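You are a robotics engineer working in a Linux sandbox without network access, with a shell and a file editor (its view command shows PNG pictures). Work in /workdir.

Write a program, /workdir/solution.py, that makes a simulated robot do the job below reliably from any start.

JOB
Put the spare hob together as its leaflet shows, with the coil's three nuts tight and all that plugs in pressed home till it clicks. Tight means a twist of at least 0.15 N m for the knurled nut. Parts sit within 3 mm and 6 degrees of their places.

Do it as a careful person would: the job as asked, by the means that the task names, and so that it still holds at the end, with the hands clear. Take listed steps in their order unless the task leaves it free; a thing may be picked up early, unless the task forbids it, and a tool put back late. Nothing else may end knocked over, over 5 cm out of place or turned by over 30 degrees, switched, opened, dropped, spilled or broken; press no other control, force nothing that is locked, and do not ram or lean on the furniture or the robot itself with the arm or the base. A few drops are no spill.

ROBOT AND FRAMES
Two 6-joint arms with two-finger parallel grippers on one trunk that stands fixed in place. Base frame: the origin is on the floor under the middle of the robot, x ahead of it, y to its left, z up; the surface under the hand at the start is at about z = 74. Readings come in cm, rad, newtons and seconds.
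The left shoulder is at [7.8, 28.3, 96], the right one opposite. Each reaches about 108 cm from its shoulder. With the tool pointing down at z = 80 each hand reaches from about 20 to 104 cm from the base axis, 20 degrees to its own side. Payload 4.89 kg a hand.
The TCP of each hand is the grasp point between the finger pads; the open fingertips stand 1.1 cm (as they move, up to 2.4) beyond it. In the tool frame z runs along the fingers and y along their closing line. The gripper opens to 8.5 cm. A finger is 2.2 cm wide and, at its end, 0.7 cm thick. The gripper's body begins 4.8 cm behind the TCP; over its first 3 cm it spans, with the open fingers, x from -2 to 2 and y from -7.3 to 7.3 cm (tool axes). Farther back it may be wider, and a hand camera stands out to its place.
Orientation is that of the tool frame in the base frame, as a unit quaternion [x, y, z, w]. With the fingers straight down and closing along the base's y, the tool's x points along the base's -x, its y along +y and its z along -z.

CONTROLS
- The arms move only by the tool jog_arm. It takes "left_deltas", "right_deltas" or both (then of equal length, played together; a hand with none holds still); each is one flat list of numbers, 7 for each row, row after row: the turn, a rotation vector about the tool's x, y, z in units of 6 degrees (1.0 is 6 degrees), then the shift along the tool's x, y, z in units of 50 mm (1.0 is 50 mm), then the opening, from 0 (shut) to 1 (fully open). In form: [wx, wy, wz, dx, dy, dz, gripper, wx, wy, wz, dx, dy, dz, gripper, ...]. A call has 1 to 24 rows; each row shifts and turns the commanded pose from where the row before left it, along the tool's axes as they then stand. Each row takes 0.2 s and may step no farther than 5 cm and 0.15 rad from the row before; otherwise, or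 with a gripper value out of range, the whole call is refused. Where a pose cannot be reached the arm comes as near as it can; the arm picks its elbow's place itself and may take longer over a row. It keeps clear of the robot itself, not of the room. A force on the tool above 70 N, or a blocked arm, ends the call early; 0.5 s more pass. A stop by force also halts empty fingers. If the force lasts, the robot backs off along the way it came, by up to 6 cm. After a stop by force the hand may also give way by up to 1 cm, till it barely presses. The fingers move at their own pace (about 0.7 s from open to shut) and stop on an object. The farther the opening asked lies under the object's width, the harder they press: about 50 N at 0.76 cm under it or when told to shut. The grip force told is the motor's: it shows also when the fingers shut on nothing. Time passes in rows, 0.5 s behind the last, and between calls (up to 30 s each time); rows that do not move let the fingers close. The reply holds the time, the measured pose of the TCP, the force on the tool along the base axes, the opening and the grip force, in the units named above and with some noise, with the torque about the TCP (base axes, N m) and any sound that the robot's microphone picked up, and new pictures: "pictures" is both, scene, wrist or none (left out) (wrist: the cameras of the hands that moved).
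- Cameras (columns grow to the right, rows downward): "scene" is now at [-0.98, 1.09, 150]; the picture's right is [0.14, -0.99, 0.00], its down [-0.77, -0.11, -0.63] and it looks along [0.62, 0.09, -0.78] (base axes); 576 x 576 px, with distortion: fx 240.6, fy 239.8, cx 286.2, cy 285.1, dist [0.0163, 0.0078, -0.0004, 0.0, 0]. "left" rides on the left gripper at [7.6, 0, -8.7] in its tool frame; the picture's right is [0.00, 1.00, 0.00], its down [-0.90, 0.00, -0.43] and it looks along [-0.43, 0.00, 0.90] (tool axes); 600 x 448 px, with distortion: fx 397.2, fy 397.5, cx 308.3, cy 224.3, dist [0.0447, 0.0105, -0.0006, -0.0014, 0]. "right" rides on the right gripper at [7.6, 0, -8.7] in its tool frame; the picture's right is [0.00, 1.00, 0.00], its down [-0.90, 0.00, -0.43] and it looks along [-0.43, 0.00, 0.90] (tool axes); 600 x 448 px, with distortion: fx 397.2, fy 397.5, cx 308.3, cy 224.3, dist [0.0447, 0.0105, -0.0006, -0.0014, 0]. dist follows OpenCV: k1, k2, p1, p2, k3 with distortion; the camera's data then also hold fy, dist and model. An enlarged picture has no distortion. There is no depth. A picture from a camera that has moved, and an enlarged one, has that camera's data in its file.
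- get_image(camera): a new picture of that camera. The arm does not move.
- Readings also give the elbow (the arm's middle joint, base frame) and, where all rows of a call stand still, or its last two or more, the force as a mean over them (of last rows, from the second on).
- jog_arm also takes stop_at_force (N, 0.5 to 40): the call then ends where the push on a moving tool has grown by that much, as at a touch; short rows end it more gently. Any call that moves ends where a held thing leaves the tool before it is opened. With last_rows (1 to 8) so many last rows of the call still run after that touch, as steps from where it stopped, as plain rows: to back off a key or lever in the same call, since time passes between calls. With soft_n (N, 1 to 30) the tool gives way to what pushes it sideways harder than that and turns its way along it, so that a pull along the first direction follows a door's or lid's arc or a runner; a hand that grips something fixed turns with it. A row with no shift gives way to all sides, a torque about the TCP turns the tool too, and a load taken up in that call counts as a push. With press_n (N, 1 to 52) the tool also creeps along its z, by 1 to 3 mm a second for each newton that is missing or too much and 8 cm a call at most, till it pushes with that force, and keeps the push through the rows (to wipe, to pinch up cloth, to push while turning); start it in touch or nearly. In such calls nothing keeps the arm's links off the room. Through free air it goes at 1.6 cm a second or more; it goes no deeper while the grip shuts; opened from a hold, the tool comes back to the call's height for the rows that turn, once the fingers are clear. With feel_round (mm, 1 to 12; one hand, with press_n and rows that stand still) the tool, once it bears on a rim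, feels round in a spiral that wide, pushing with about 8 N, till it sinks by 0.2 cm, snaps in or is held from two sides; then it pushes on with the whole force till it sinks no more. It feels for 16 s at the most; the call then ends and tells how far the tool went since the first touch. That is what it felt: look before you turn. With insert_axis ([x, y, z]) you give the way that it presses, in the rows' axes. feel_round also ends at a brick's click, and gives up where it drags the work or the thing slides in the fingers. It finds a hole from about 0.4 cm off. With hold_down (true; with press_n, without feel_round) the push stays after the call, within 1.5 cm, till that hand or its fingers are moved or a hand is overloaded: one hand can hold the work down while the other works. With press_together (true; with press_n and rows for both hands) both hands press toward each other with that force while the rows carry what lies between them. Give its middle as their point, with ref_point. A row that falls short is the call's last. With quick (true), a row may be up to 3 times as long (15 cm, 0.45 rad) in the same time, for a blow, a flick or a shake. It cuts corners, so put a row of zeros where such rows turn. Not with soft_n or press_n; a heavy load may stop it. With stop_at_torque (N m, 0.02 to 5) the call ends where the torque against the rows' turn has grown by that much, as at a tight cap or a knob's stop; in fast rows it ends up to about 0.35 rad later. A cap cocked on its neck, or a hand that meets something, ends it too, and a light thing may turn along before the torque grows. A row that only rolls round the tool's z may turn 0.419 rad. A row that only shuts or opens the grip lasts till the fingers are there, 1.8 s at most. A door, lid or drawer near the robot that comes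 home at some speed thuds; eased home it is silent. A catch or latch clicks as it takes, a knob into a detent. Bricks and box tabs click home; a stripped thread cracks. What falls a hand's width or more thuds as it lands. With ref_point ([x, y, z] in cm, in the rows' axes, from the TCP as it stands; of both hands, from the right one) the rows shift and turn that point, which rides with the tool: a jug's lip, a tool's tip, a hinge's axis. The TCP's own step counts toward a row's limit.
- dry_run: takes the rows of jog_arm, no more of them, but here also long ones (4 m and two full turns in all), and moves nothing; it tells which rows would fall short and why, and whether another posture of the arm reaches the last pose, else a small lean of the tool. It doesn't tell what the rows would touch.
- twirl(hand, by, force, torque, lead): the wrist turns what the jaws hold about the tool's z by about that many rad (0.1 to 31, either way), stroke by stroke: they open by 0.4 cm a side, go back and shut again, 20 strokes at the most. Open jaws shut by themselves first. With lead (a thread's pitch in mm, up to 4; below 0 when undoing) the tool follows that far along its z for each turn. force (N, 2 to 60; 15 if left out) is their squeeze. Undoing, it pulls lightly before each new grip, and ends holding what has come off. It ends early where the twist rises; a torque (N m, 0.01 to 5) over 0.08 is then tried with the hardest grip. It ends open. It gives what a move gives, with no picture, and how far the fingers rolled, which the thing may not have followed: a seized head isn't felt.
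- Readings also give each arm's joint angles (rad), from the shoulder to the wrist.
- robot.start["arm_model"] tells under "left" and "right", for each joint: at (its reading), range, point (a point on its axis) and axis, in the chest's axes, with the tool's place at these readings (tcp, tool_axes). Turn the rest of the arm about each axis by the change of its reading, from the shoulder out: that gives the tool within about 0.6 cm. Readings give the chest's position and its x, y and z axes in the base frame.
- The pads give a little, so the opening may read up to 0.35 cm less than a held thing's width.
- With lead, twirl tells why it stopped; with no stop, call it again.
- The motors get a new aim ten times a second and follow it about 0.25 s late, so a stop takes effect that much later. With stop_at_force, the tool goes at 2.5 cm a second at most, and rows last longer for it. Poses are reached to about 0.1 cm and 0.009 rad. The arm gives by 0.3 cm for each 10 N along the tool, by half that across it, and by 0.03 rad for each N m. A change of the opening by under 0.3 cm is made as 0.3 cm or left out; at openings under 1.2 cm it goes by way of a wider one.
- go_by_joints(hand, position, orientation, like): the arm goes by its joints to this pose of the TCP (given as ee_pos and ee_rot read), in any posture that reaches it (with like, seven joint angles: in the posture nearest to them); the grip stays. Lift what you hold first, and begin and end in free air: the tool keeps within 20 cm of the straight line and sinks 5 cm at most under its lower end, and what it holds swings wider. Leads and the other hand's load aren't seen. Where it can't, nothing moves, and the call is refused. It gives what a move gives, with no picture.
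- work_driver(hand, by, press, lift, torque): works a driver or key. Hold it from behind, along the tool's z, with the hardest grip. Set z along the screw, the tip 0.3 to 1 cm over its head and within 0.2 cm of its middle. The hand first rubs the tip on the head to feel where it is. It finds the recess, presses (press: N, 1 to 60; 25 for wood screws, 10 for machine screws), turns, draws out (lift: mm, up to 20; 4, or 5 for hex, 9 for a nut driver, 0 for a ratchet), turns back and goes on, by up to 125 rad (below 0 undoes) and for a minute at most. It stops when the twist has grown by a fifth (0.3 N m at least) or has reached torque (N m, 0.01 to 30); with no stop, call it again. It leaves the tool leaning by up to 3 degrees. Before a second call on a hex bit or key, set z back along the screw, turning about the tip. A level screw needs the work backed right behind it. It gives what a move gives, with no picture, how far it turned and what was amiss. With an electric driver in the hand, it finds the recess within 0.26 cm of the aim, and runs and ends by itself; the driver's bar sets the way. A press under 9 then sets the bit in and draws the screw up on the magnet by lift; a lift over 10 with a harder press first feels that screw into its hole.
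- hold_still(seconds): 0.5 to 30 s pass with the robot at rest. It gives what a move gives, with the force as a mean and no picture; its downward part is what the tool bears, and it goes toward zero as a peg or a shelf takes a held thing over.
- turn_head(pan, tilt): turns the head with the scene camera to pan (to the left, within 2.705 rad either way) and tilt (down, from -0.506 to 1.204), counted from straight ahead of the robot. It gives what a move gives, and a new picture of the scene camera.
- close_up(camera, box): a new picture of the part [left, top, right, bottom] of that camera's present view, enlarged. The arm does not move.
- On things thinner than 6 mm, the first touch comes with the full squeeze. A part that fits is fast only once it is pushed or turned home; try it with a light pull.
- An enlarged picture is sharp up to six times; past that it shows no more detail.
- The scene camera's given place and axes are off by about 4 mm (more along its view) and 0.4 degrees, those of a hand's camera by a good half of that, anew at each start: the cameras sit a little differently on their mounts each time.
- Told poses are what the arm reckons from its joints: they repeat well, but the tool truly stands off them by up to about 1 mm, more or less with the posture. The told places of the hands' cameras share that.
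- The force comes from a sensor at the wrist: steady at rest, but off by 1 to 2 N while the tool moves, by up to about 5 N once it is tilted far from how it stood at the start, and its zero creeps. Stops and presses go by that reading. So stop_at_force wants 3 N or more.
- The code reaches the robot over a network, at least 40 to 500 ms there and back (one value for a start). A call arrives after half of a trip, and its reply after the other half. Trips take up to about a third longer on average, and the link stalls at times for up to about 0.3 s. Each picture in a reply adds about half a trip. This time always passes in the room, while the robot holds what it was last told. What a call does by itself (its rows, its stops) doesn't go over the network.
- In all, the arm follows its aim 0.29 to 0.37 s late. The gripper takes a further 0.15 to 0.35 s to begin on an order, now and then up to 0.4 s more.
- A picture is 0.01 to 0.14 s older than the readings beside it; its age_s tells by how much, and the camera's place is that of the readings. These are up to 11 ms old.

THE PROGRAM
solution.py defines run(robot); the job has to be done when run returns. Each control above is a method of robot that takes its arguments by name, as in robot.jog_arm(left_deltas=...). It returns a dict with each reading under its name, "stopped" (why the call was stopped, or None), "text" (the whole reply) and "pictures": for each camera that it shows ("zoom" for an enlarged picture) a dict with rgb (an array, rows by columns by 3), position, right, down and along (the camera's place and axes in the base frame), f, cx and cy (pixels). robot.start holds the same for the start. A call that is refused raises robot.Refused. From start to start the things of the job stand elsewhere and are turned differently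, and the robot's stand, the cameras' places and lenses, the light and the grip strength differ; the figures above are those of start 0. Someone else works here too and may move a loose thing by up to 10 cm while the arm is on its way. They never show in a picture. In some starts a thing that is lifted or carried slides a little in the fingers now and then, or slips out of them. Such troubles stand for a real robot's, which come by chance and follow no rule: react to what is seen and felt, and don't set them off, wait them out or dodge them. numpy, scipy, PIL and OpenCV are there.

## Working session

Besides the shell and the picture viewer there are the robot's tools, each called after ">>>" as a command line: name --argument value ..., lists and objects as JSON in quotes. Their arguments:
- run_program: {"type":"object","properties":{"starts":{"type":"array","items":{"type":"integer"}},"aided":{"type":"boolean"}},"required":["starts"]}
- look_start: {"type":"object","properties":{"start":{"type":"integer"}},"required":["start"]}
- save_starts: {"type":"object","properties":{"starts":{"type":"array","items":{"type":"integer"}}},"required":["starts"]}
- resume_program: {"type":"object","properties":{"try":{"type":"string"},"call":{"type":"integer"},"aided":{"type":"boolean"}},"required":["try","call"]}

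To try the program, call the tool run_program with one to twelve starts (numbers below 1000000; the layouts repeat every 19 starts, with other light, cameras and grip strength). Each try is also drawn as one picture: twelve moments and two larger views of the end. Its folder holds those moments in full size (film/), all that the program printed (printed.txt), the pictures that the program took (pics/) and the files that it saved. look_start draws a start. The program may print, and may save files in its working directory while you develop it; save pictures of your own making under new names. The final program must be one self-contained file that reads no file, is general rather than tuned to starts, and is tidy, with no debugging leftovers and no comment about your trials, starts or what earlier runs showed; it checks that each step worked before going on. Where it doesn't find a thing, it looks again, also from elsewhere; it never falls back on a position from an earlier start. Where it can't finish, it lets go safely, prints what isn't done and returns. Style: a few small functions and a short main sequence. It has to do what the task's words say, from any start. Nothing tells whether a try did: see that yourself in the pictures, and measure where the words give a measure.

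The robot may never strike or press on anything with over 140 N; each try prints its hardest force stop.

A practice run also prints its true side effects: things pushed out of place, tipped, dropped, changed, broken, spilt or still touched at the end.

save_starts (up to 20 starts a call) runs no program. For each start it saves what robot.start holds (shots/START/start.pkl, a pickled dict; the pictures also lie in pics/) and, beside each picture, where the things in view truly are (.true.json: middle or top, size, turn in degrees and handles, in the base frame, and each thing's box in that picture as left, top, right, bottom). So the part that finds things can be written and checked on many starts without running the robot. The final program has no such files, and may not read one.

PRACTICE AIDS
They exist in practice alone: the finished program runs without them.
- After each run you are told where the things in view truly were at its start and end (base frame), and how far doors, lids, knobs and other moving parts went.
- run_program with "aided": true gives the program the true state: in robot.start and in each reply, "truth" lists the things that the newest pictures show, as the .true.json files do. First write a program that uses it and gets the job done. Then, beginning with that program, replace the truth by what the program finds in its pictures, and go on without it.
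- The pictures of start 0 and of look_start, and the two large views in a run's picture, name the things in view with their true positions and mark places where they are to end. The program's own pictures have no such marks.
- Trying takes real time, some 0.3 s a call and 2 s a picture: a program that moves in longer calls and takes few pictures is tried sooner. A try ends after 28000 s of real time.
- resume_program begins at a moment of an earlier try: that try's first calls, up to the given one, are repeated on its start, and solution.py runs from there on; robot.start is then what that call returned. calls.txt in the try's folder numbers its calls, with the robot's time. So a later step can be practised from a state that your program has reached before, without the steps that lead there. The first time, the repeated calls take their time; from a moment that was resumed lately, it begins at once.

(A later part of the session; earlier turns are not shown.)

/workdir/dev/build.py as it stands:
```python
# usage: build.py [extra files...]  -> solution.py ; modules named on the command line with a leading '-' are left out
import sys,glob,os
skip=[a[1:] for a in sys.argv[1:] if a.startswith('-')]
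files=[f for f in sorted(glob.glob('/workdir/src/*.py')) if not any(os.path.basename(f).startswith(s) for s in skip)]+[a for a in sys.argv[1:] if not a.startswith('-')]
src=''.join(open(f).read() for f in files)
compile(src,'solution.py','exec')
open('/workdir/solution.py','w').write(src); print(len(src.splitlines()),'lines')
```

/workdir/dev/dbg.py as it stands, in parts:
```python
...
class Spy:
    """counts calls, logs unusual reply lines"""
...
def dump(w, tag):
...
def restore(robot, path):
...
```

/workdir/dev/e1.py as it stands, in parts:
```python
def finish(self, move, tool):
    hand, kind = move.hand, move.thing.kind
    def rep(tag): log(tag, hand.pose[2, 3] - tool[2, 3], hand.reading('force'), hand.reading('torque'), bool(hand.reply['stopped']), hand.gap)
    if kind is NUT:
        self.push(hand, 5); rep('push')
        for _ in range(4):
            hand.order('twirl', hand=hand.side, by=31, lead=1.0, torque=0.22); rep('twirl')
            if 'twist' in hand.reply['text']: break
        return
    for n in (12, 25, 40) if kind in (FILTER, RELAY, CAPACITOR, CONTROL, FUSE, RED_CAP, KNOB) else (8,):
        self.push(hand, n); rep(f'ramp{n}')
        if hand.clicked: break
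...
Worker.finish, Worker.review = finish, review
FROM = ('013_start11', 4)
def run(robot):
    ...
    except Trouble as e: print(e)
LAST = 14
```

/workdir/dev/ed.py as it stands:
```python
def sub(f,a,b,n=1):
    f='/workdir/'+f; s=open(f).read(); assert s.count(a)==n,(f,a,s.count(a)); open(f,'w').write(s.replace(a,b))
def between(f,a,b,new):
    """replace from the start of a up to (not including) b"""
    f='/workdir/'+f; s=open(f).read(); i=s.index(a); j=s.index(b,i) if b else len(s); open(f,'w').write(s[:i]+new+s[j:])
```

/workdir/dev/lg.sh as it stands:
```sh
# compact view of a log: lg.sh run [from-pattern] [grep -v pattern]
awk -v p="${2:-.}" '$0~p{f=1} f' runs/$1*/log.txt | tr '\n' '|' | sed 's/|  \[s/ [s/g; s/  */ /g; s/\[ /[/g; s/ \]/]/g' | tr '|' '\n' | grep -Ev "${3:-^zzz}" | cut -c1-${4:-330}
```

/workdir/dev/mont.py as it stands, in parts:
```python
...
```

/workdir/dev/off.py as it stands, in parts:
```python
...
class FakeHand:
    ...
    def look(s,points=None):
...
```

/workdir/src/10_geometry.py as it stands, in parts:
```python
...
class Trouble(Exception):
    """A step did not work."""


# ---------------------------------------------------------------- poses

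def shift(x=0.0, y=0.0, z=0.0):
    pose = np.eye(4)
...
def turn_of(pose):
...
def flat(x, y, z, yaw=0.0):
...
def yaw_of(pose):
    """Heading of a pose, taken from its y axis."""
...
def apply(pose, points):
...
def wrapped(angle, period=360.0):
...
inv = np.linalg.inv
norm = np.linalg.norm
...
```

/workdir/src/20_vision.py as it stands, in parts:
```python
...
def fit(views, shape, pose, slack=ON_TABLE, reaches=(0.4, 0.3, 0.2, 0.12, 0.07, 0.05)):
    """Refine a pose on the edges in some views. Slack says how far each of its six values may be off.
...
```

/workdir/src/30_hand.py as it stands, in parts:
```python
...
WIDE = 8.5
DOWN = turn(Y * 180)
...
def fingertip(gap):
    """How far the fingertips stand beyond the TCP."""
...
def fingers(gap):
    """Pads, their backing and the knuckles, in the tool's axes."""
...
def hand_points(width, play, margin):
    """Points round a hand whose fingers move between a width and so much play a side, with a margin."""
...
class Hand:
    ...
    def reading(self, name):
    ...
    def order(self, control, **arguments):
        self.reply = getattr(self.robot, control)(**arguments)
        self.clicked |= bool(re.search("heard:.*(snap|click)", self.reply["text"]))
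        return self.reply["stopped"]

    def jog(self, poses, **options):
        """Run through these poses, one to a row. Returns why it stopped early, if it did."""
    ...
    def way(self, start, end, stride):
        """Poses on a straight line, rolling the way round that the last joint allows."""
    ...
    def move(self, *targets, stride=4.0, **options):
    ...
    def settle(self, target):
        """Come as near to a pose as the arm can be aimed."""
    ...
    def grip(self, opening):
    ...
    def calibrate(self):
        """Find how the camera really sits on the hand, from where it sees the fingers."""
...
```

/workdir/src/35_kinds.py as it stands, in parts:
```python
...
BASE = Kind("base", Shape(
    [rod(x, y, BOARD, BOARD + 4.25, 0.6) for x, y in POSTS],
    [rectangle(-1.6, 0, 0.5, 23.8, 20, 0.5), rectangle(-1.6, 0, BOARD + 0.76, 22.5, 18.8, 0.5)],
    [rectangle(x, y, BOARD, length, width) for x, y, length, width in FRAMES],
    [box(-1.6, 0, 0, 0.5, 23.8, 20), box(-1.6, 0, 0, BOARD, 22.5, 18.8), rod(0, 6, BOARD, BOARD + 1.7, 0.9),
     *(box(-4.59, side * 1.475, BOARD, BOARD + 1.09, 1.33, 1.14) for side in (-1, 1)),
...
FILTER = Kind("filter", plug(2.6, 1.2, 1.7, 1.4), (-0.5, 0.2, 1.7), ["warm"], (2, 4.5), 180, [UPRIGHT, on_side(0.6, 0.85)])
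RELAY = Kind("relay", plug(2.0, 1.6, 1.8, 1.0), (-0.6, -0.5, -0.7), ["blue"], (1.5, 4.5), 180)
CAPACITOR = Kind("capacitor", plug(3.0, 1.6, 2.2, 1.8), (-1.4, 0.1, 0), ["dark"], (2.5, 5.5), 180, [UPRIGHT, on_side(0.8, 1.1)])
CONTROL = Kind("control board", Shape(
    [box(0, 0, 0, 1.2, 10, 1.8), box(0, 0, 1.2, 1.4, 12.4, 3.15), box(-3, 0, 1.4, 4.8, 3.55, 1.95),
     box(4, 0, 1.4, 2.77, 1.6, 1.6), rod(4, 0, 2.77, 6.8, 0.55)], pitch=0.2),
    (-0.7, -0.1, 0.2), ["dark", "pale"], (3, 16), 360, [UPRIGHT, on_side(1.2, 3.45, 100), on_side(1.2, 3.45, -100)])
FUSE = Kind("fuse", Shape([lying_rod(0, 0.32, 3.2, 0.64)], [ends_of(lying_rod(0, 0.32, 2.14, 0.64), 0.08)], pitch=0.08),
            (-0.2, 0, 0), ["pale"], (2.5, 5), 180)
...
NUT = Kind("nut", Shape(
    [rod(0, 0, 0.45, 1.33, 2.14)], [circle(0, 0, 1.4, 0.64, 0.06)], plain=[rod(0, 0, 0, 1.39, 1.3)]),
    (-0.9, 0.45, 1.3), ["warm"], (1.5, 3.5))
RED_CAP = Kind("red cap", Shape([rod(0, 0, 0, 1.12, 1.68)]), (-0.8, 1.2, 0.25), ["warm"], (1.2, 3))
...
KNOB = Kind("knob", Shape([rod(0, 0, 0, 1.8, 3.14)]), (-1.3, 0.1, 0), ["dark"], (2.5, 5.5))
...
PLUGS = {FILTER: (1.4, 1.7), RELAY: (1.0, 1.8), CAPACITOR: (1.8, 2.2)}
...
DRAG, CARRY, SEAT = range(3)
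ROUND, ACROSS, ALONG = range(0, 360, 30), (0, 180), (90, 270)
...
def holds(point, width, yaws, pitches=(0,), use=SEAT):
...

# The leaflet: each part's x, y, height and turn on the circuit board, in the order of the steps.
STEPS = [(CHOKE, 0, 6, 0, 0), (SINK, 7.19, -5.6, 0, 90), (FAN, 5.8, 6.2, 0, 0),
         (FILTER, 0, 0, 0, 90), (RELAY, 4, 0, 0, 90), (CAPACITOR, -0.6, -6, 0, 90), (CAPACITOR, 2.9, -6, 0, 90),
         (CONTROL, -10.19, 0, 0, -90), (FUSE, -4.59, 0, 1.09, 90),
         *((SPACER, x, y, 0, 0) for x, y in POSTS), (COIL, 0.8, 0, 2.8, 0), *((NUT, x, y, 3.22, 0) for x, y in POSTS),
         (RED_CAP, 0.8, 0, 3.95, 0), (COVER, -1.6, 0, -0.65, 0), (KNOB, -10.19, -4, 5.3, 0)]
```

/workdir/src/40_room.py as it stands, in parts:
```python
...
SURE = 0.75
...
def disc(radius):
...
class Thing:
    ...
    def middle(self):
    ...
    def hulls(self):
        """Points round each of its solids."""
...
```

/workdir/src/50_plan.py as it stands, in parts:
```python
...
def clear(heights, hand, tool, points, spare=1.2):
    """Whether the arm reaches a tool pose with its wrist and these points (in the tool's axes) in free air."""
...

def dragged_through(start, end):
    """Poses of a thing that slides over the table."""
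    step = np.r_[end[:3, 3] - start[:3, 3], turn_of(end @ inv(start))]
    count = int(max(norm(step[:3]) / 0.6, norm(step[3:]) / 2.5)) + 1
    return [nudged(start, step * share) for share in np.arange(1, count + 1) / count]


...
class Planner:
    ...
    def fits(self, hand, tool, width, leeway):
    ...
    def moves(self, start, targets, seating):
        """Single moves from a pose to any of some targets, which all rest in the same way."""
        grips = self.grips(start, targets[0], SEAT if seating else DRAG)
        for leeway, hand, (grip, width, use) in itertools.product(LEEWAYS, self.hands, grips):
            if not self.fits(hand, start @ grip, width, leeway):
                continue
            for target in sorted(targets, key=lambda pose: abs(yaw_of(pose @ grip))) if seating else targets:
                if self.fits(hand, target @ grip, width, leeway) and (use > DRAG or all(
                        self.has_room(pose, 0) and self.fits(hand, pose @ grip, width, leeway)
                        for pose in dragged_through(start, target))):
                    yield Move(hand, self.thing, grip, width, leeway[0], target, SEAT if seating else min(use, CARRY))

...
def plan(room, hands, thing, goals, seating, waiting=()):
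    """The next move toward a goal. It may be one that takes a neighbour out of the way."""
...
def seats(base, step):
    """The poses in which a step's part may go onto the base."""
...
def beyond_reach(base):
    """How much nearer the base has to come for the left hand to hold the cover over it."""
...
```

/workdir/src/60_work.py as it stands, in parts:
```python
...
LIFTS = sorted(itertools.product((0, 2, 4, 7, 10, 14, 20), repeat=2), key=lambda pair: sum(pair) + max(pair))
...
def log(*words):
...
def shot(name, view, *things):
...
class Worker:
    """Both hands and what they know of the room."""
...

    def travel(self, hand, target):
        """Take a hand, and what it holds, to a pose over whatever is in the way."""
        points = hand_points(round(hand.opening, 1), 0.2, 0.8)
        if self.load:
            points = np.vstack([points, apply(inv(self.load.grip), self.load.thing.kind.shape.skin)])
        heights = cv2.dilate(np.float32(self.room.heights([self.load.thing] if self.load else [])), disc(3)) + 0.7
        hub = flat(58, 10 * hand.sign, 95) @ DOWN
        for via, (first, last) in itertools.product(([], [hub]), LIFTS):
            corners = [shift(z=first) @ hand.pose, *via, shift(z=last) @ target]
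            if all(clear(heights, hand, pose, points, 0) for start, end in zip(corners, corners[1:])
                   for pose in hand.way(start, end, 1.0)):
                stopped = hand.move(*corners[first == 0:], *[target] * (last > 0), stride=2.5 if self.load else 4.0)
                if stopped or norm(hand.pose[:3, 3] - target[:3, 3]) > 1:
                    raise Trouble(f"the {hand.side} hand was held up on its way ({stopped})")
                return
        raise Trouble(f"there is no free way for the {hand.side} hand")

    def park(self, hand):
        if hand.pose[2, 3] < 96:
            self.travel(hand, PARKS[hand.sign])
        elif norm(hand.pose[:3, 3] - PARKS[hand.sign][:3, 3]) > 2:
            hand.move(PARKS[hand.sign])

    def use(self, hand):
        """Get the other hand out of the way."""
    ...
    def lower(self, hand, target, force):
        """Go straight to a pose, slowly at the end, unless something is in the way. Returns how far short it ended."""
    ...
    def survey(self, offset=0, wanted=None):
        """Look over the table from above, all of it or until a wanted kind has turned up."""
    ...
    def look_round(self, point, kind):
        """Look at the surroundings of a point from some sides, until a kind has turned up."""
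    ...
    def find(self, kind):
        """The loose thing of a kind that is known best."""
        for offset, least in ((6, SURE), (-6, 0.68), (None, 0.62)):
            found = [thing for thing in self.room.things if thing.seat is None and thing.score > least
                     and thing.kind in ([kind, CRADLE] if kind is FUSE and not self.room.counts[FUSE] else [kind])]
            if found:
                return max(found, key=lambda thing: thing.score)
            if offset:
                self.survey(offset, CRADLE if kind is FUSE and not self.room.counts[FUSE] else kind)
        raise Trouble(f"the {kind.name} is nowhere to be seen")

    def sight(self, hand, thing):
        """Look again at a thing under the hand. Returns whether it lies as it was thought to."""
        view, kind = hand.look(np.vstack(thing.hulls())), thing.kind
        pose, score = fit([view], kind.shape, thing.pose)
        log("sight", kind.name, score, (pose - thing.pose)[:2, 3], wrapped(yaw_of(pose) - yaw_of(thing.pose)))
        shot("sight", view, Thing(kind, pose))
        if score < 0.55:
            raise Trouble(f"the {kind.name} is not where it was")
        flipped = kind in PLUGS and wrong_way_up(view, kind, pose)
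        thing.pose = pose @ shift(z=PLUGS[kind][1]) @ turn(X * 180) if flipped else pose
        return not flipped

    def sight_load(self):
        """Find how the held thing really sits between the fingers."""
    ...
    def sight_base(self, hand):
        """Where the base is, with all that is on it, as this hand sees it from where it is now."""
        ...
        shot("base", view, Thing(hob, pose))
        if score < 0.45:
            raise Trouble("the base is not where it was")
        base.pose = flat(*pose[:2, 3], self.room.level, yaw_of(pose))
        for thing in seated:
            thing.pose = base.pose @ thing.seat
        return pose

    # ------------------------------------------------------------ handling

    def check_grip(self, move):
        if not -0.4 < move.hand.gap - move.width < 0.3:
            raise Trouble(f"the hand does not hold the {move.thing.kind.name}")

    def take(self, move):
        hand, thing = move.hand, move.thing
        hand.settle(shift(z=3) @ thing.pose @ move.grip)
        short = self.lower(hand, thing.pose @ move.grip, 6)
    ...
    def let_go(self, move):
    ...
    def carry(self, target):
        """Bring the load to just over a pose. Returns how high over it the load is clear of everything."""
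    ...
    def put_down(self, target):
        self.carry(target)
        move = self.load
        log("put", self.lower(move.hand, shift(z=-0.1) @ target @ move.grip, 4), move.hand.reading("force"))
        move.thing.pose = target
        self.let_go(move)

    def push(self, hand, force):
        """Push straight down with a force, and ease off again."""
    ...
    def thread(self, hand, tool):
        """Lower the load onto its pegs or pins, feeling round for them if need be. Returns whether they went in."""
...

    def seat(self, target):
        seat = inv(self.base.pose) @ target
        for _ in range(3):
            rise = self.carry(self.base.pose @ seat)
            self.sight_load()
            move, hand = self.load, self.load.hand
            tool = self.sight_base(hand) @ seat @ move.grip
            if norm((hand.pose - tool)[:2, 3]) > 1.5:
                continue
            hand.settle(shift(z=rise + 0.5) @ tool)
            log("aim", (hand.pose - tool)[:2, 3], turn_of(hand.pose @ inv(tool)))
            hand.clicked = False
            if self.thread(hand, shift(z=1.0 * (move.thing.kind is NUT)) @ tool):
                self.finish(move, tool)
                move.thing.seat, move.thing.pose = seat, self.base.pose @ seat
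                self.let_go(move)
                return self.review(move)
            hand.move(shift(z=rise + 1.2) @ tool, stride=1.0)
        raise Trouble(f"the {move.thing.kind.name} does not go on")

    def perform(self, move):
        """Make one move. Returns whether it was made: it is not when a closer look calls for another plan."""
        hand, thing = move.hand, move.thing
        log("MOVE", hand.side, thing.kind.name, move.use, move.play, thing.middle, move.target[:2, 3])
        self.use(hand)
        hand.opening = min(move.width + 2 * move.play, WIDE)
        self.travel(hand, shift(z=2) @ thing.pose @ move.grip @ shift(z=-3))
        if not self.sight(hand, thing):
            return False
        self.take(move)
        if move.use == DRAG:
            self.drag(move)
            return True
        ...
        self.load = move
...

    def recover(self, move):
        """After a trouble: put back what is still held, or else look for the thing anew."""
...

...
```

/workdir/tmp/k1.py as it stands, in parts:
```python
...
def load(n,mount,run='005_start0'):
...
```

```bash
cd /workdir; sh dev/lg.sh 014 . "^(aim|holes|grip)" 420 | grep -v "^base" | cut -c1-420
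```

```text
== state 4 at call 121
MOVE left relay 2 0.60 [66.89 -18.14 74.9] [77.4 13.27]
sight relay 0.83 [0.04 0.12] -0.91 [s001]
held 0.75 [-0. 0.05 0.07] [0.16 0.23 0.18] [s002]
lowered 0.46 [0.5, -1.0, 0.1] True
ramp12 0.46 [0.8, -0.4, 0.7] [0.04, 0.0, 0.01] True 1.58
 #137 jog_arm heard: snap
ramp25 0.09 [0.3, -0.4, 2.9] [0.07, 0.04, 0.0] True 1.58
review 0.98 [-0.02 0.04] 0.23 
 0.95 [-0. -0. 0.05] [-0.45 -0.44 -0.03] [s005]
== state 5 at call 142
MOVE right capacitor 1 0.35 [59.13 -18.3 74.8] [46. 4.]
sight capacitor 0.98 [0.21 0.05] 0.26 [s006]
MOVE left capacitor 1 0.35 [59.34 -18.25 74.8] [46. 4.]
sight capacitor 0.80 [-0.28 -0.04] -0.22 [s007]
put 0.04 [1.8, -0.3, 1.0]
MOVE left capacitor 2 0.60 [46. 4. 75.1] [72.78 7.31]
sight capacitor 0.74 [0.01 0.15] 0.34 [s008]
held 0.90 [-0.15 0.01 0.27] [-0.06 -0.63 -0.24] [s009]
lowered 0.38 [0.4, -0.8, 0.6] True
ramp12 0.34 [1.0, -0.9, 0.2] [0.12, 0.02, 0.0] True 3.00
 #173 jog_arm heard: snap
ramp25 -0.19 [0.6, -0.6, 1.7] [-0.06, 0.01, 0.07] True 3.00
review 0.90 [0. 0.04] -0.66 
 0.96 [-0.01 0. -0.1] [-0.92 1.86 -0.5] [s012]
== state 6 at call 178
MOVE left capacitor 1 0.35 [52.92 22.75 74.8] [46. 4.]
TROUBLE there is no free way for the left hand
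MOVE left capacitor 1 0.35 [52.66 22.79 74.8] [46. 4.]
sight capacitor 0.98 [0.04 -0.51] 0.39 [s013]
MOVE left capacitor 1 0.35 [52.7 22.28 74.8] [46. 4.]
sight capacitor 0.98 [0.01 0.75] 0.02 [s014]
put -0.03 [-1.1, 0.2, -1.4]
MOVE left capacitor 2 0.60 [46. 4. 75.1] [76.48 7.27]
sight capacitor 0.68 [-0.01 -0.05] -0.31 [s015]
held 0.97 [-0.18 0.04 0.28] [0.4 -0.68 0.09] [s016]
lowered 0.44 [2.9, -0.1, -0.6] True
ramp12 0.26 [1.3, -0.2, 0.1] [0.18, -0.01, 0.01] True 3.00
 #244 jog_arm heard: snap
ramp25 -0.14 [0.5, 0.6, 2.8] [0.08, 0.0, 0.02] True 3.00
review 0.93 [0.01 0.02] -0.52 
 0.96 [-0.01 0.01 -0.08] [-0.4 1.54 -0.31] [s019]
== state 7 at call 249
MOVE left control board 1 0.60 [54.65 34.51 75.21] [43.63 -0.37]
sight control board 0.72 [-0.23 0.06] 0.00 [s020]
put 0.12 [0.1, -0.7, 0.4]
MOVE left control board 1 0.60 [46. 2. 75.21] [46. 2.]
sight control board 0.79 [-0.17 -0.09] -0.17 [s021]
put -0.03 [2.0, -0.6, 1.3]
MOVE left control board 2 0.60 [46. 2. 77.4] [63.41 13.31]
sight control board 0.83 [0.02 -0.01] -0.05 [s022]
held 0.81 [0.15 0.15 -0.04] [-0.5 1.21 -0.29] [s023]
lowered 0.25 [-0.9, -1.8, 0.8] True
ramp12 0.14 [-0.7, -0.9, 1.8] [-0.04, 0.2, 0.02] True 2.01
 #292 jog_arm heard: snap
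ramp25 -0.01 [0.1, -0.7, 1.0] [-0.18, 0.08, 0.02] True 2.01
review 0.82 [-0.01 -0.02] -0.09 
 0.82 [0. 0. 0.15] [0.28 -0.08 -0.19] [s026]
== state 8 at call 297
MOVE left fuse in its cradle 2 0.60 [60.74 47.59 74.76] [68.82 13.36]
sight fuse in its cradle 0.80 [-0.2 0.34] 0.23 [s027]
held 0.54 [-0.04 0.08 -0.01] [0.47 1.44 0.62] [s028]
lowered 0.28 [2.5, 0.0, 1.8] True
ramp12 0.24 [2.4, 0.0, 0.4] [-0.05, 0.15, -0.01] True 0.63
 #313 jog_arm heard: snap
ramp25 0.01 [1.7, -0.2, 2.1] [0.03, 0.19, 0.0] True 0.63
review 0.89 [-0.02 -0.01] 0.07 
 0.90 [-0.01 -0. -0.01] [-0.79 -1.26 0.18] [s031]
== state 9 at call 318
MOVE left spacer 2 0.60 [73.89 -5.42 75.4] [81.71 13.41]
sight spacer 0.91 [0.03 0.13] -5.07 [s032]
held 0.85 [-0.01 0.04 0.18] [0.09 -0.02 0.] [s033]
lowered -0.00 [0.7, -0.5, 1.0] False
ramp8 -0.00 [0.5, -0.5, 1.1] [0.09, 0.02, 0.01] True 1.58
review 0.90 [-0.04 -0.01] 1.24 
 0.91 [-0.01 -0. -0.03] [0.32 -0.35 -0.] [s036]
== state 10 at call 340
MOVE left spacer 2 0.60 [60.32 -4.35 75.4] [69.83 20.77]
sight spacer 0.92 [0.05 0.06] 7.41 [s037]
held 0.87 [-0.05 0.01 0.17] [0.18 -0.37 0.] [s038]
lowered 0.01 [0.3, -0.9, 1.2] False
ramp8 0.01 [0.2, -0.6, 1.8] [0.06, 0.05, 0.0] True 1.58
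review 0.92 [-0.04 -0.04] -1.91 
 0.91 [-0. -0.02 -0.04] [0.32 -0.33 -0.] [s041]
== state 11 at call 361
MOVE right spacer 2 0.60 [71.49 -32.74 75.4] [69.79 5.8]
sight spacer 0.90 [0.08 -0.05] 2.83 [s042]
held 0.91 [-0.04 0.01 0.03] [-0.06 0.17 0.] [s043]
lowered 0.05 [0.3, 1.6, 0.9] False
ramp8 -0.08 [-0.4, -0.1, 1.7] [0.06, -0.13, -0.01] True 1.58
review 0.90 [-0.04 -0.01] 0.66 
 0.90 [-0. -0.01 -0.02] [-0.01 -0.57 -0.] [s046]
== state 12 at call 384
MOVE right coil 2 0.60 [83.68 -11.13 75.04] [74.36 13.15]
sight coil 0.73 [0.07 0.01] -0.00 [s047]
held 0.80 [-0.06 -0.04 0.1] [0.15 0.03 0.21] [s048]
lowered 0.17 [-0.1, -0.6, -1.6] True
ramp8 0.12 [0.8, -0.5, -1.1] [0.1, 0.06, -0.01] True 2.21
review 0.68 [0.01 0.02] 0.13 
 0.76 [-0.02 0.02 0.08] [1.07 0.22 0.45] [s051]
== state 13 at call 406
MOVE left nut 2 0.60 [56.69 9.42 74.92] [81.84 13.14]
sight nut 0.88 [0.08 0.01] 0.12 [s052]
 #416 jog_arm stopped in row 4 (left hand): the held thing left the tool; the commanded pose is now the measured one
TROUBLE the hand does not hold the nut
MOVE left nut 2 0.60 [88.7 3.77 74.92] [81.84 13.14]
sight nut 0.89 [0.11 0.09] -2.35 [s053]
held 0.85 [-0.01 0.03 -0.08] [0.2 -2.22 0.] [s054]
lowered -0.03 [-0.1, -0.9, 0.2] False
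push 0.74 [-0.1, -0.5, 0.8] [0.1, -0.02, 0.02] True 2.08
 #439 twirl fingers rolled: 18.5 / strokes: 7
twirl 0.54 [0.2, -1.1, 0.6] [0.17, 0.03, 0.0] False 3.17
 #440 twirl fingers rolled: 15.708 / strokes: 6
twirl 0.36 [0.2, -1.1, 0.2] [0.17, 0.01, 0.01] False 3.17
 #441 twirl fingers rolled: 3.508 / strokes: 4 / stopped: the twist at the wrist rose to the torque asked for
twirl 0.37 [0.4, -0.7, -0.1] [0.09, 0.05, 0.01] True 3.17
review 0.85 [0.03 0.01] -2.33 
 0.87 [-0. 0. 0.14] [-1.42 -2.62 0.02] [s057]
== state 14 at call 446
```

```bash
cd /workdir && sed -n '436,443p' runs/014_start11/calls.txt; python3 dev/t_travel.py runs/014_start11/state_6.pkl 2>&1 | tail -14
```

```text
436 677.9 s jog_arm
437 679.3 s jog_arm
438 680.5 s jog_arm
439 746.2 s twirl
440 810.8 s twirl
441 845.6 s twirl
442 847.5 s jog_arm
443 848.8 s jog_arm
[72.84  7.26 82.39] [ 34.12 -45.09 108.  ]
left [52.92 22.75 74.8 ] 1 44.999999999999964 76.42102249472553 [46.  4. 74.]
0 (np.float64(-51.0694714627144), np.float64(74.13612720774861), np.False_, np.True_)
2 (np.float64(-51.0694714627144), np.float64(74.13612720774861), np.False_, np.True_)
4 (np.float64(-51.0694714627144), np.float64(74.13612720774861), np.False_, np.True_)
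7 (np.float64(-51.0694714627144), np.float64(74.13612720774861), np.False_, np.True_)
10 (np.float64(-51.0694714627144), np.float64(74.13612720774861), np.False_, np.True_)
14 (np.float64(-51.0694714627144), np.float64(74.13612720774861), np.False_, np.True_)
20 (np.float64(-51.0694714627144), np.float64(74.13612720774861), np.False_, np.True_)
start -16.63837833549275
4 4 ...............................B
10 10 ...............................B
20 20 ...............................B
```

```bash
cd /workdir && python3 dev/mont.py tmp/a.png 3 0.8 runs/014_start11/s05[2-7]*.jpg
```

```text
(no output)
```

View /workdir/tmp/a.png

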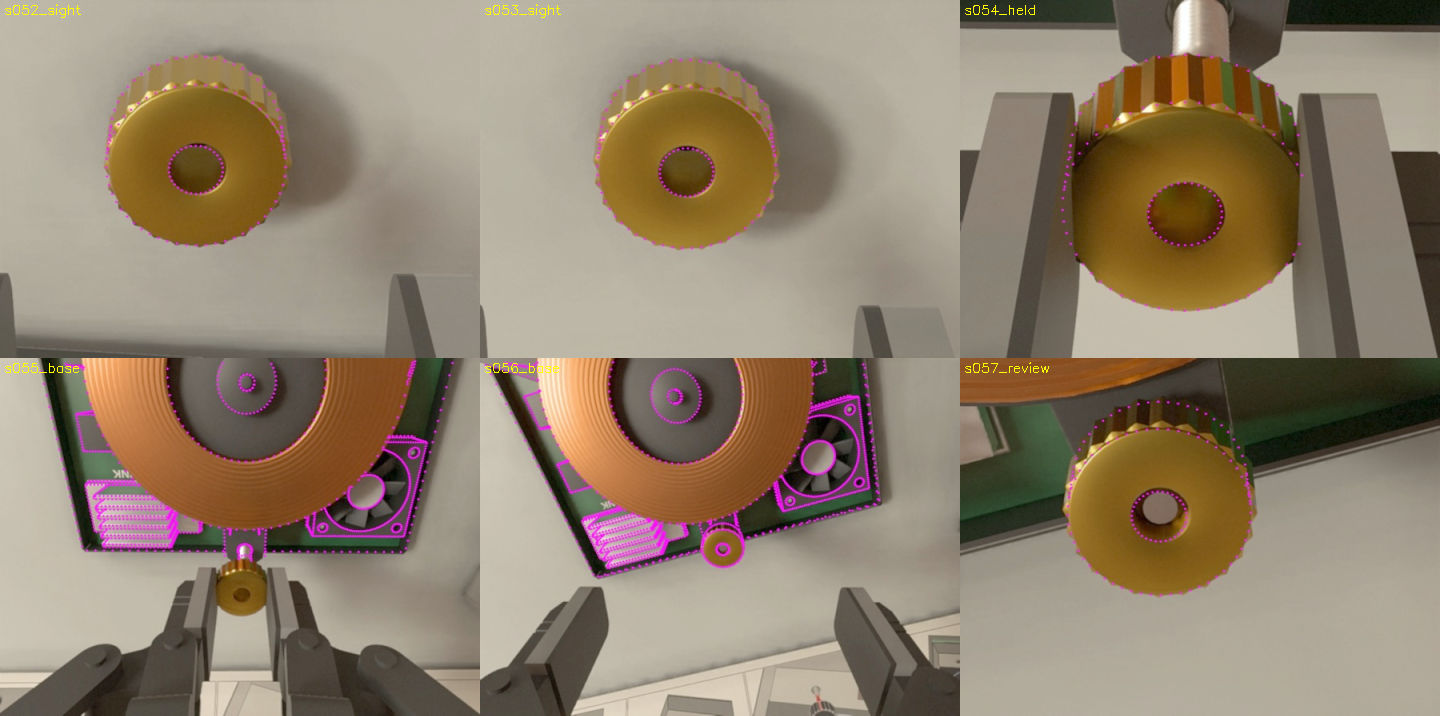

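```bash
cd /workdir && python3 - <<'EOF'
exec(open('/workdir/dev/ed.py').read())
sub('src/30_hand.py','''        return self.reply["stopped"]

    def jog''','''        if "left the tool" in str(self.reply["stopped"]):
            raise Slip(f"something slipped out of the {self.side} hand")
        return self.reply["stopped"]

    def jog''')
sub('src/10_geometry.py','''    """A step did not work."""
''','''    """A step did not work."""


class Slip(Trouble):
    """A held thing has left the fingers."""
''')
sub('src/50_plan.py','''def dragged_through''','''def hover(tool):
    """From where a hand looks at a thing before it takes it."""
    return shift(z=2) @ tool @ shift(z=-3)


def dragged_through''')
sub('src/50_plan.py','''            if not self.fits(hand, start @ grip, width, leeway):
''','''            if not all(self.fits(hand, tool, width, leeway) for tool in (start @ grip, hover(start @ grip))):
''')
sub('src/60_work.py','shift(z=2) @ thing.pose @ move.grip @ shift(z=-3)','hover(thing.pose @ move.grip)')
between('src/60_work.py','    def travel(self','    def park(self','''    def free_ways(self, hand, target, margin):
        """The corners of ways on which a hand, and what it holds, keep a margin from everything."""
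        points = hand_points(round(hand.opening, 1), 0, margin)
        if self.load:
            points = np.vstack([points, apply(inv(self.load.grip), self.load.thing.kind.shape.skin)])
        heights = cv2.dilate(np.float32(self.room.heights([self.load.thing] if self.load else [])), disc(3 * margin)) + 0.7
        for via, (first, last) in itertools.product(([], [flat(58, 10 * hand.sign, 95) @ DOWN]), LIFTS):
            corners = [shift(z=first) @ hand.pose, *via, shift(z=last) @ target]
            if all(clear(heights, hand, pose, points, 0) for start, end in zip(corners, corners[1:])
                   for pose in hand.way(start, end, 1.0)):
                yield corners[first == 0:] + [target] * (last > 0)

    def travel(self, hand, target):
        """Take a hand to a pose, over whatever is in the way."""
        corners = next((way for margin in (0.9, 0.1) for way in self.free_ways(hand, target, margin)), None)
        if corners is None:
            raise Trouble(f"there is no free way for the {hand.side} hand")
        stopped = hand.move(*corners, stride=2.5 if self.load else 4.0)
        if stopped or norm(hand.pose[:3, 3] - target[:3, 3]) > 1:
            raise Trouble(f"the {hand.side} hand was held up on its way ({stopped})")

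''')
sub('src/60_work.py','self.lower(move.hand, shift(z=-0.1) @ target @ move.grip, 4)','self.lower(move.hand, shift(z=-0.4) @ target @ move.grip, 4)')
between('dev/e1.py','    if kind is NUT:','    for n in (12','''    if kind is NUT:
        self.push(hand, 5); rep('push')
        for k in range(6):
            why = hand.order('twirl', hand=hand.side, by=16, lead=1.0, torque=0.25); rep('twirl')
            if why: break
            hand.move(shift(z=tool[2, 3] + (.25 if k == 0 else .05) - hand.pose[2, 3]) @ hand.pose, stride=.2, stop_at_force=5); rep('down')
        return
''')
sub('dev/e1.py',"FROM = ('013_start11', 4)","FROM = ('014_start11', 14)")
sub('dev/e1.py',"LAST = 14","LAST = 19")
EOF
python3 dev/build.py dev/dbg.py dev/e1.py
```

```text
1436 lines
```

>>> resume_program --try "014_start11" --call 446

```text
start 11: the program ran to its end; ended at 699 s after 7 calls; force stops 1, the hardest at 70 N; side effects: none; picture: runs/015_start11/film.png
truly, at the start (base frame, cm): fan middle [40.7, -25.6, 74.7], turned -112.0 degrees; heat sink middle [67.0, -4.7, 75.2], turned 47.0 degrees; copper choke middle [57.9, -26.1, 74.7], turned -100.0 degrees; copper coil middle [83.9, -11.0, 74.9], turned -90.0 degrees; white spacer middle [71.6, -32.7, 75.4], turned -177.0 degrees; white spacer middle [60.4, -4.3, 75.4], turned 131.0 degrees; white spacer middle [73.9, -5.3, 75.4], turned -177.0 degrees; glass-topped cover middle [79.9, 41.8, 77.7], turned 169.0 degrees; black capacitor middle [52.8, 22.7, 74.8], turned -14.0 degrees; black capacitor middle [59.2, -18.3, 74.8], turned 117.0 degrees; blue relay middle [67.0, -18.1, 74.9], turned -142.0 degrees; yellow filter middle [47.3, 13.1, 74.6], turned 5.0 degrees; fuse middle [60.8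, 47.8, 75.2], turned -90.0 degrees; control board middle [54.5, 34.6, 75.2], turned 150.0 degrees; knurled nut middle [56.8, 9.4, 74.7], turned 80.0 degrees; knurled nut middle [88.8, 3.9, 74.7], turned -23.0 degrees
truly, at the end (base frame, cm): fan middle [79.6, 19.3, 75.8], turned -90.0 degrees; heat sink middle [80.9, 7.5, 76.3], turned 90.0 degrees; copper choke middle [73.9, 19.1, 75.8], turned -152.0 degrees; copper coil middle [83.9, -11.0, 74.9], turned -90.0 degrees; glass-topped cover middle [79.9, 41.8, 77.7], turned 169.0 degrees; blue relay middle [77.8, 13.1, 76.0], turned -90.0 degrees; yellow filter middle [73.8, 13.2, 76.0], turned 90.0 degrees; control board middle [45.1, -1.5, 75.2], turned 140.0 degrees; knurled nut middle [49.7, 17.9, 74.7], turned 16.0 degrees
the left hand was held up on its way (None)
the right hand was held up on its way (None)
```

```bash
cd /workdir; ls runs/015_start11; cat runs/015_start11/log.txt runs/015_start11/printed.txt; head -3 runs/015_start11/calls.txt; tail -9 runs/015_start11/calls.txt; echo; head -2 runs/014_start11/calls.txt; sed -n '119,123p' runs/014_start11/calls.txt; tail -2 runs/014_start11/calls.txt; wc -l runs/01[45]*/calls.txt
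```

```text
calls.txt
film
film.png
log.txt
pics
printed.txt
solution.py
state_14.pkl
== state 14 at call 446
MOVE left nut 2 0.60 [49.59 17.98 74.92] [69.85 20.74]
   #447 jog_arm hardest press of base, trunk or arm so far: 73 N / stops so far: 5, the hardest at 70 N
TROUBLE the left hand was held up on its way (None)
   #448 jog_arm hardest press of base, trunk or arm so far: 73 N / stops so far: 5, the hardest at 70 N
   #449 jog_arm hardest press of base, trunk or arm so far: 73 N / stops so far: 5, the hardest at 70 N
   #450 jog_arm hardest press of base, trunk or arm so far: 73 N / stops so far: 5, the hardest at 70 N
   #451 jog_arm hardest press of base, trunk or arm so far: 73 N / stops so far: 5, the hardest at 70 N
   #452 jog_arm hardest press of base, trunk or arm so far: 73 N / stops so far: 5, the hardest at 70 N
   #453 jog_arm right hand out of reach, approached as far as the arm can: row 4 (row 4: the arm would meet the other arm; short by 1.6 cm and 0.0 rad) / hardest press of base, trunk or arm so far: 73 N / stops so far: 5, the hardest at 70 N
the left hand was held up on its way (None)
the right hand was held up on its way (None)
1 1.7 s jog_arm
2 1.8 s close_up
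3 3.7 s jog_arm
445 679.5 s close_up
446 679.9 s close_up
447 682.5 s jog_arm
448 683.7 s jog_arm
449 685.1 s jog_arm
450 690.6 s jog_arm
451 691.8 s jog_arm
452 697.5 s jog_arm
453 699.1 s jog_arm

1 1.7 s jog_arm
2 1.8 s close_up
119 183.8 s jog_arm
120 183.9 s close_up
121 184.1 s close_up
122 187.0 s jog_arm
123 187.1 s close_up
445 850.9 s close_up
446 851.2 s close_up
  446 runs/014_start11/calls.txt
  453 runs/015_start11/calls.txt
  899 total
```

View /workdir/runs/015_start11/film.png

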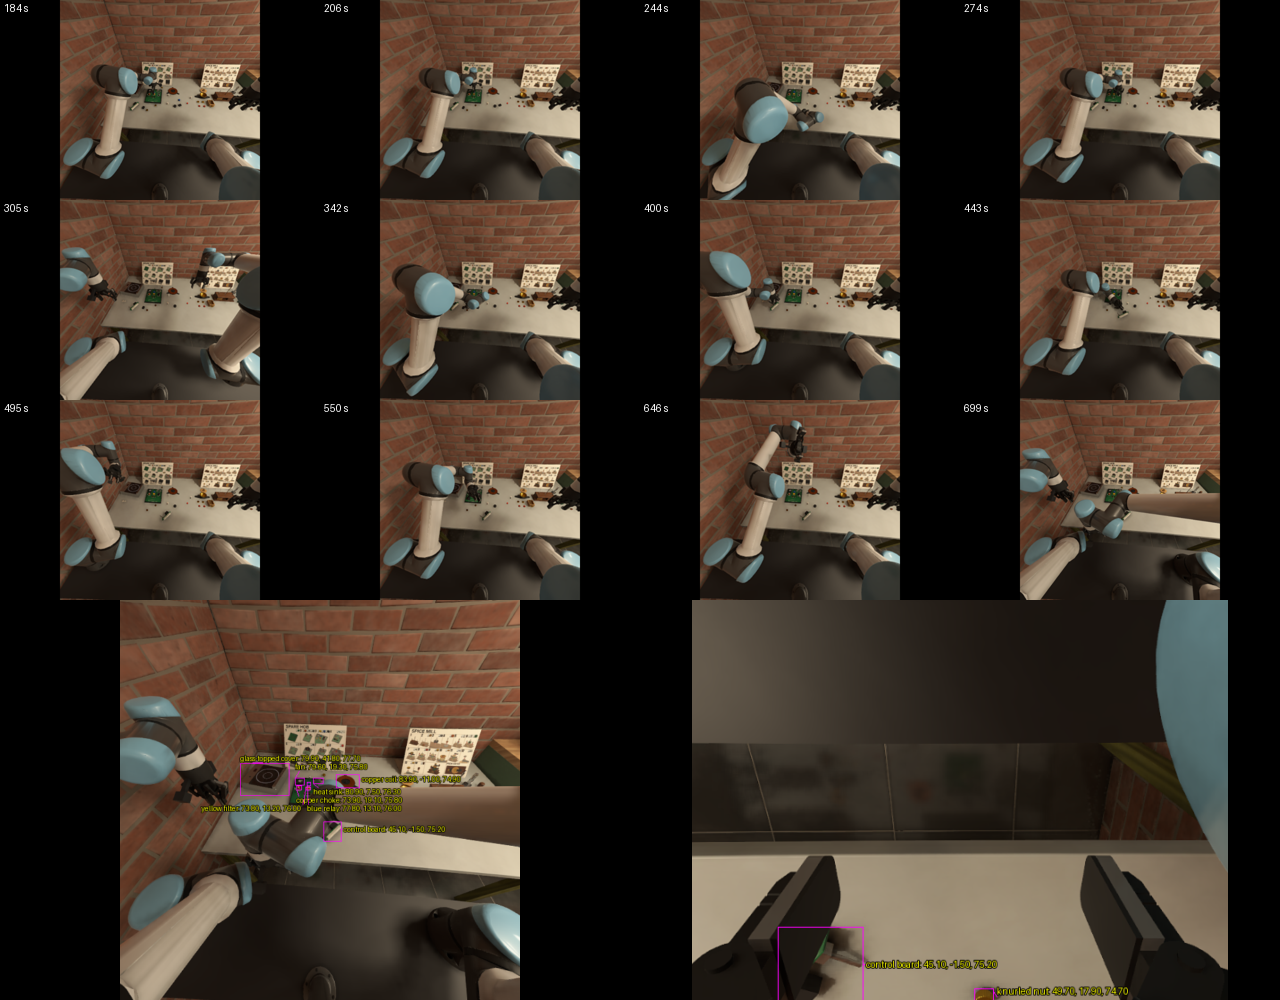

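```bash
cd /workdir
python3 - <<'EOF'
exec(open('/workdir/dev/ed.py').read())
sub('src/35_kinds.py','''# The leaflet: each''','''# The parts that plug in, and where a fingertip may press on each.
CLICKING = {FILTER: (0, 0, 1.7), RELAY: (0, 0, 1.8), CAPACITOR: (0, 0, 2.2), CONTROL: (1, 0, 1.4), FUSE: (0, 0, 0.64),
            RED_CAP: (0, 0, 1.12), KNOB: (0, 0, 1.8)}

# The leaflet: each''')
between('src/60_work.py','    def seat(self','    def perform(self','''    def press_home(self, hand):
        """Push harder and harder until something clicks. Returns whether it did."""
        for force in (12, 24, 38):
            if not hand.clicked:
                self.push(hand, force)
                log("pushed", force, hand.pose[2, 3], hand.clicked)
        return hand.clicked

    def press_on(self, thing):
        """Press a part home with the shut fingertips."""
        hand = self.hands[0]
        tool = min((thing.pose @ tips @ shift(z=-fingertip(0)) for tips, _, _ in holds(CLICKING[thing.kind], 0, ACROSS)),
                   key=lambda pose: abs(wrapped(yaw_of(pose) + 30)))
        self.use(hand)
        hand.grip(0)
        self.travel(hand, shift(z=4) @ tool)
        self.sight_base(hand)
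        tool = shift(*(apply(thing.pose, CLICKING[thing.kind]) - tool[:3, 3])[:2]) @ tool
        hand.settle(shift(z=1.5) @ tool)
        log("tips", self.lower(hand, tool, 5))
        hand.clicked = False
        clicked = self.press_home(hand)
        hand.move(shift(z=5) @ tool, stride=1.5)
        return clicked

    def tighten(self, hand, tool):
        """Run a nut down its post. Returns whether it is tight."""
        self.push(hand, 5)
        for height in (0.3, 0.1, 0.1, 0.1, 0.1, 0.1):
            stopped = hand.order("twirl", hand=hand.side, by=16, lead=1.0, torque=0.25)
            log("twirl", hand.pose[2, 3] - tool[2, 3], hand.reading("force"), hand.gap)
            if stopped:
                return "twist" in stopped
            hand.opening = hand.gap
            hand.move(shift(z=tool[2, 3] + height - hand.pose[2, 3]) @ hand.pose, stride=0.2, stop_at_force=5)
        return False

    def set_on(self, seat):
        """Bring the load over its seat and lower it onto what is to hold it. Returns the tool pose in which it is home."""
        for _ in range(4):
            rise = self.carry(self.base.pose @ seat)
            self.sight_load()
            hand = self.load.hand
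            tool = self.sight_base(hand) @ seat @ self.load.grip
            if norm((hand.pose - tool)[:2, 3]) < 1.5:
                hand.settle(shift(z=rise + 0.5) @ tool)
                log("aim", (hand.pose - tool)[:2, 3], turn_of(hand.pose @ inv(tool)))
                hand.clicked = False
                if self.thread(hand, shift(z=0.6 * (self.load.thing.kind is NUT)) @ tool):
                    return tool
                hand.move(shift(z=rise + 1.2) @ tool, stride=1.0)
        raise Trouble(f"the {self.load.thing.kind.name} does not go on")

    def seat(self, target):
        move, seat = self.load, inv(self.base.pose) @ target
        hand, thing, tool = move.hand, move.thing, self.set_on(seat)
        if thing.kind is NUT:
            fast = self.tighten(hand, tool)
        elif thing.kind in CLICKING:
            fast = self.press_home(hand)
        else:
            fast = True
            self.push(hand, 8)
        log("seated", fast, hand.pose[2, 3] - tool[2, 3])
        thing.seat, thing.pose = seat, self.base.pose @ seat
        self.let_go(move)
        if not self.in_place(hand, thing) or not (fast or thing.kind in CLICKING and self.press_on(thing)):
            thing.seat = None
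            raise Trouble(f"the {thing.kind.name} does not sit right")

''')
sub('src/60_work.py','''    # ------------------------------------------------------------ handling
''','''    def in_place(self, hand, thing):
        """Whether a part that has just been let go is seen in its seat."""
        hand.grip(WIDE)
        seat = self.sight_base(hand) @ thing.seat
        view = hand.look(np.vstack(thing.hulls()))
        view.screens += [(other.pose, other.kind.shape.solids) for other in self.room.things
                         if other.seat is not None and other is not thing]
        pose, score = fit([view], thing.kind.shape, seat)
        log("review", score, (pose - seat)[:2, 3], wrapped(yaw_of(pose) - yaw_of(seat)))
        shot("review", view, Thing(thing.kind, pose))
        return score > 0.45 and norm((pose - seat)[:2, 3]) < 0.3

    # ------------------------------------------------------------ handling
''')
between('src/60_work.py','    def recover(self',None,'''    def recover(self, move, trouble):
        """Put back what is still held, or else look for the thing anew."""
        hand, thing = move.hand, move.thing
        self.room.shunned.append(thing.pose @ move.grip)
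        if self.load and not isinstance(trouble, Slip):
            return self.put_down(thing.pose)
        self.let_go(move)
        self.room.things.remove(thing)
        self.look_round(hand.pose[:3, 3], thing.kind)

    def bring(self, kind, goals, seating):
        """Move a thing of a kind to one of the poses that goals gives."""
        self.room.shunned = []
        for _ in range(16):
            move = plan(self.room, self.hands, self.find(kind), goals(), seating)
            try:
                if self.perform(move) and (move.use == SEAT or move.thing.kind is BASE):
                    return
            except Trouble as trouble:
                print(trouble)
                log("TROUBLE", trouble, move.hand.pose[:3, 3])
                self.recover(move, trouble)
        raise Trouble(f"the {kind.name} would not go to its place")

    def prepare(self):
        """Find the things, and pull the base within reach."""
        for hand in self.hands:
            log("calibrated", hand.calibrate())
        self.survey()
        log("room", [(t.kind.name, *t.middle[:2].round().tolist(), round(float(t.score), 2)) for t in self.room.things])
        self.base = self.find(BASE)
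        if beyond_reach(self.base.pose) > 0:
            self.bring(BASE, lambda: [shift(-beyond_reach(self.base.pose) - 0.3) @ self.base.pose], False)

    def retire(self):
        """Put down what is held and take both hands away."""
        if self.load:
            self.put_down(self.load.thing.pose)
        for hand in sorted(self.hands, key=lambda hand: hand.pose[2, 3]):
            self.park(hand)
''')
sub('src/60_work.py','''            raise Trouble(f"the hand does not hold the''','''            raise Slip(f"the hand does not hold the''')
sub('src/60_work.py','''        thing.pose = pose @ shift(z=PLUGS''','''        thing.score = max(thing.score, score)
        thing.pose = pose @ shift(z=PLUGS''')
sub('src/60_work.py','''        for offset, least in ((6, SURE), (-6, 0.68), (None, 0.62)):''','''        for offset, least in ((6, 0.68), (-6, 0.68), (None, 0.62)):''')
EOF
cat > dev/e1.py <<'EOF'

FROM = None
def run(robot):
    t0 = _time.time()
    if FROM: w = restore(robot, f'/workdir/runs/{FROM[0]}/state_{FROM[1]}.pkl')
    else: w = Worker(Spy(robot))
    i = -1
    try:
        if not FROM: w.prepare()
        for i, step in enumerate(STEPS):
            if FROM and i < FROM[1]: continue
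            dump(w, i); log('real', round(_time.time() - t0), 'cpu', round(_time.process_time()))
            w.bring(step[0], lambda: seats(w.base.pose, step), True)
        dump(w, 19); print('ALL DONE')
    except Trouble as e: print('GAVE UP', i, e); log('GAVE UP', i, e)
    w.retire()
EOF
python3 dev/build.py dev/dbg.py dev/e1.py
```

```text
1497 lines
```

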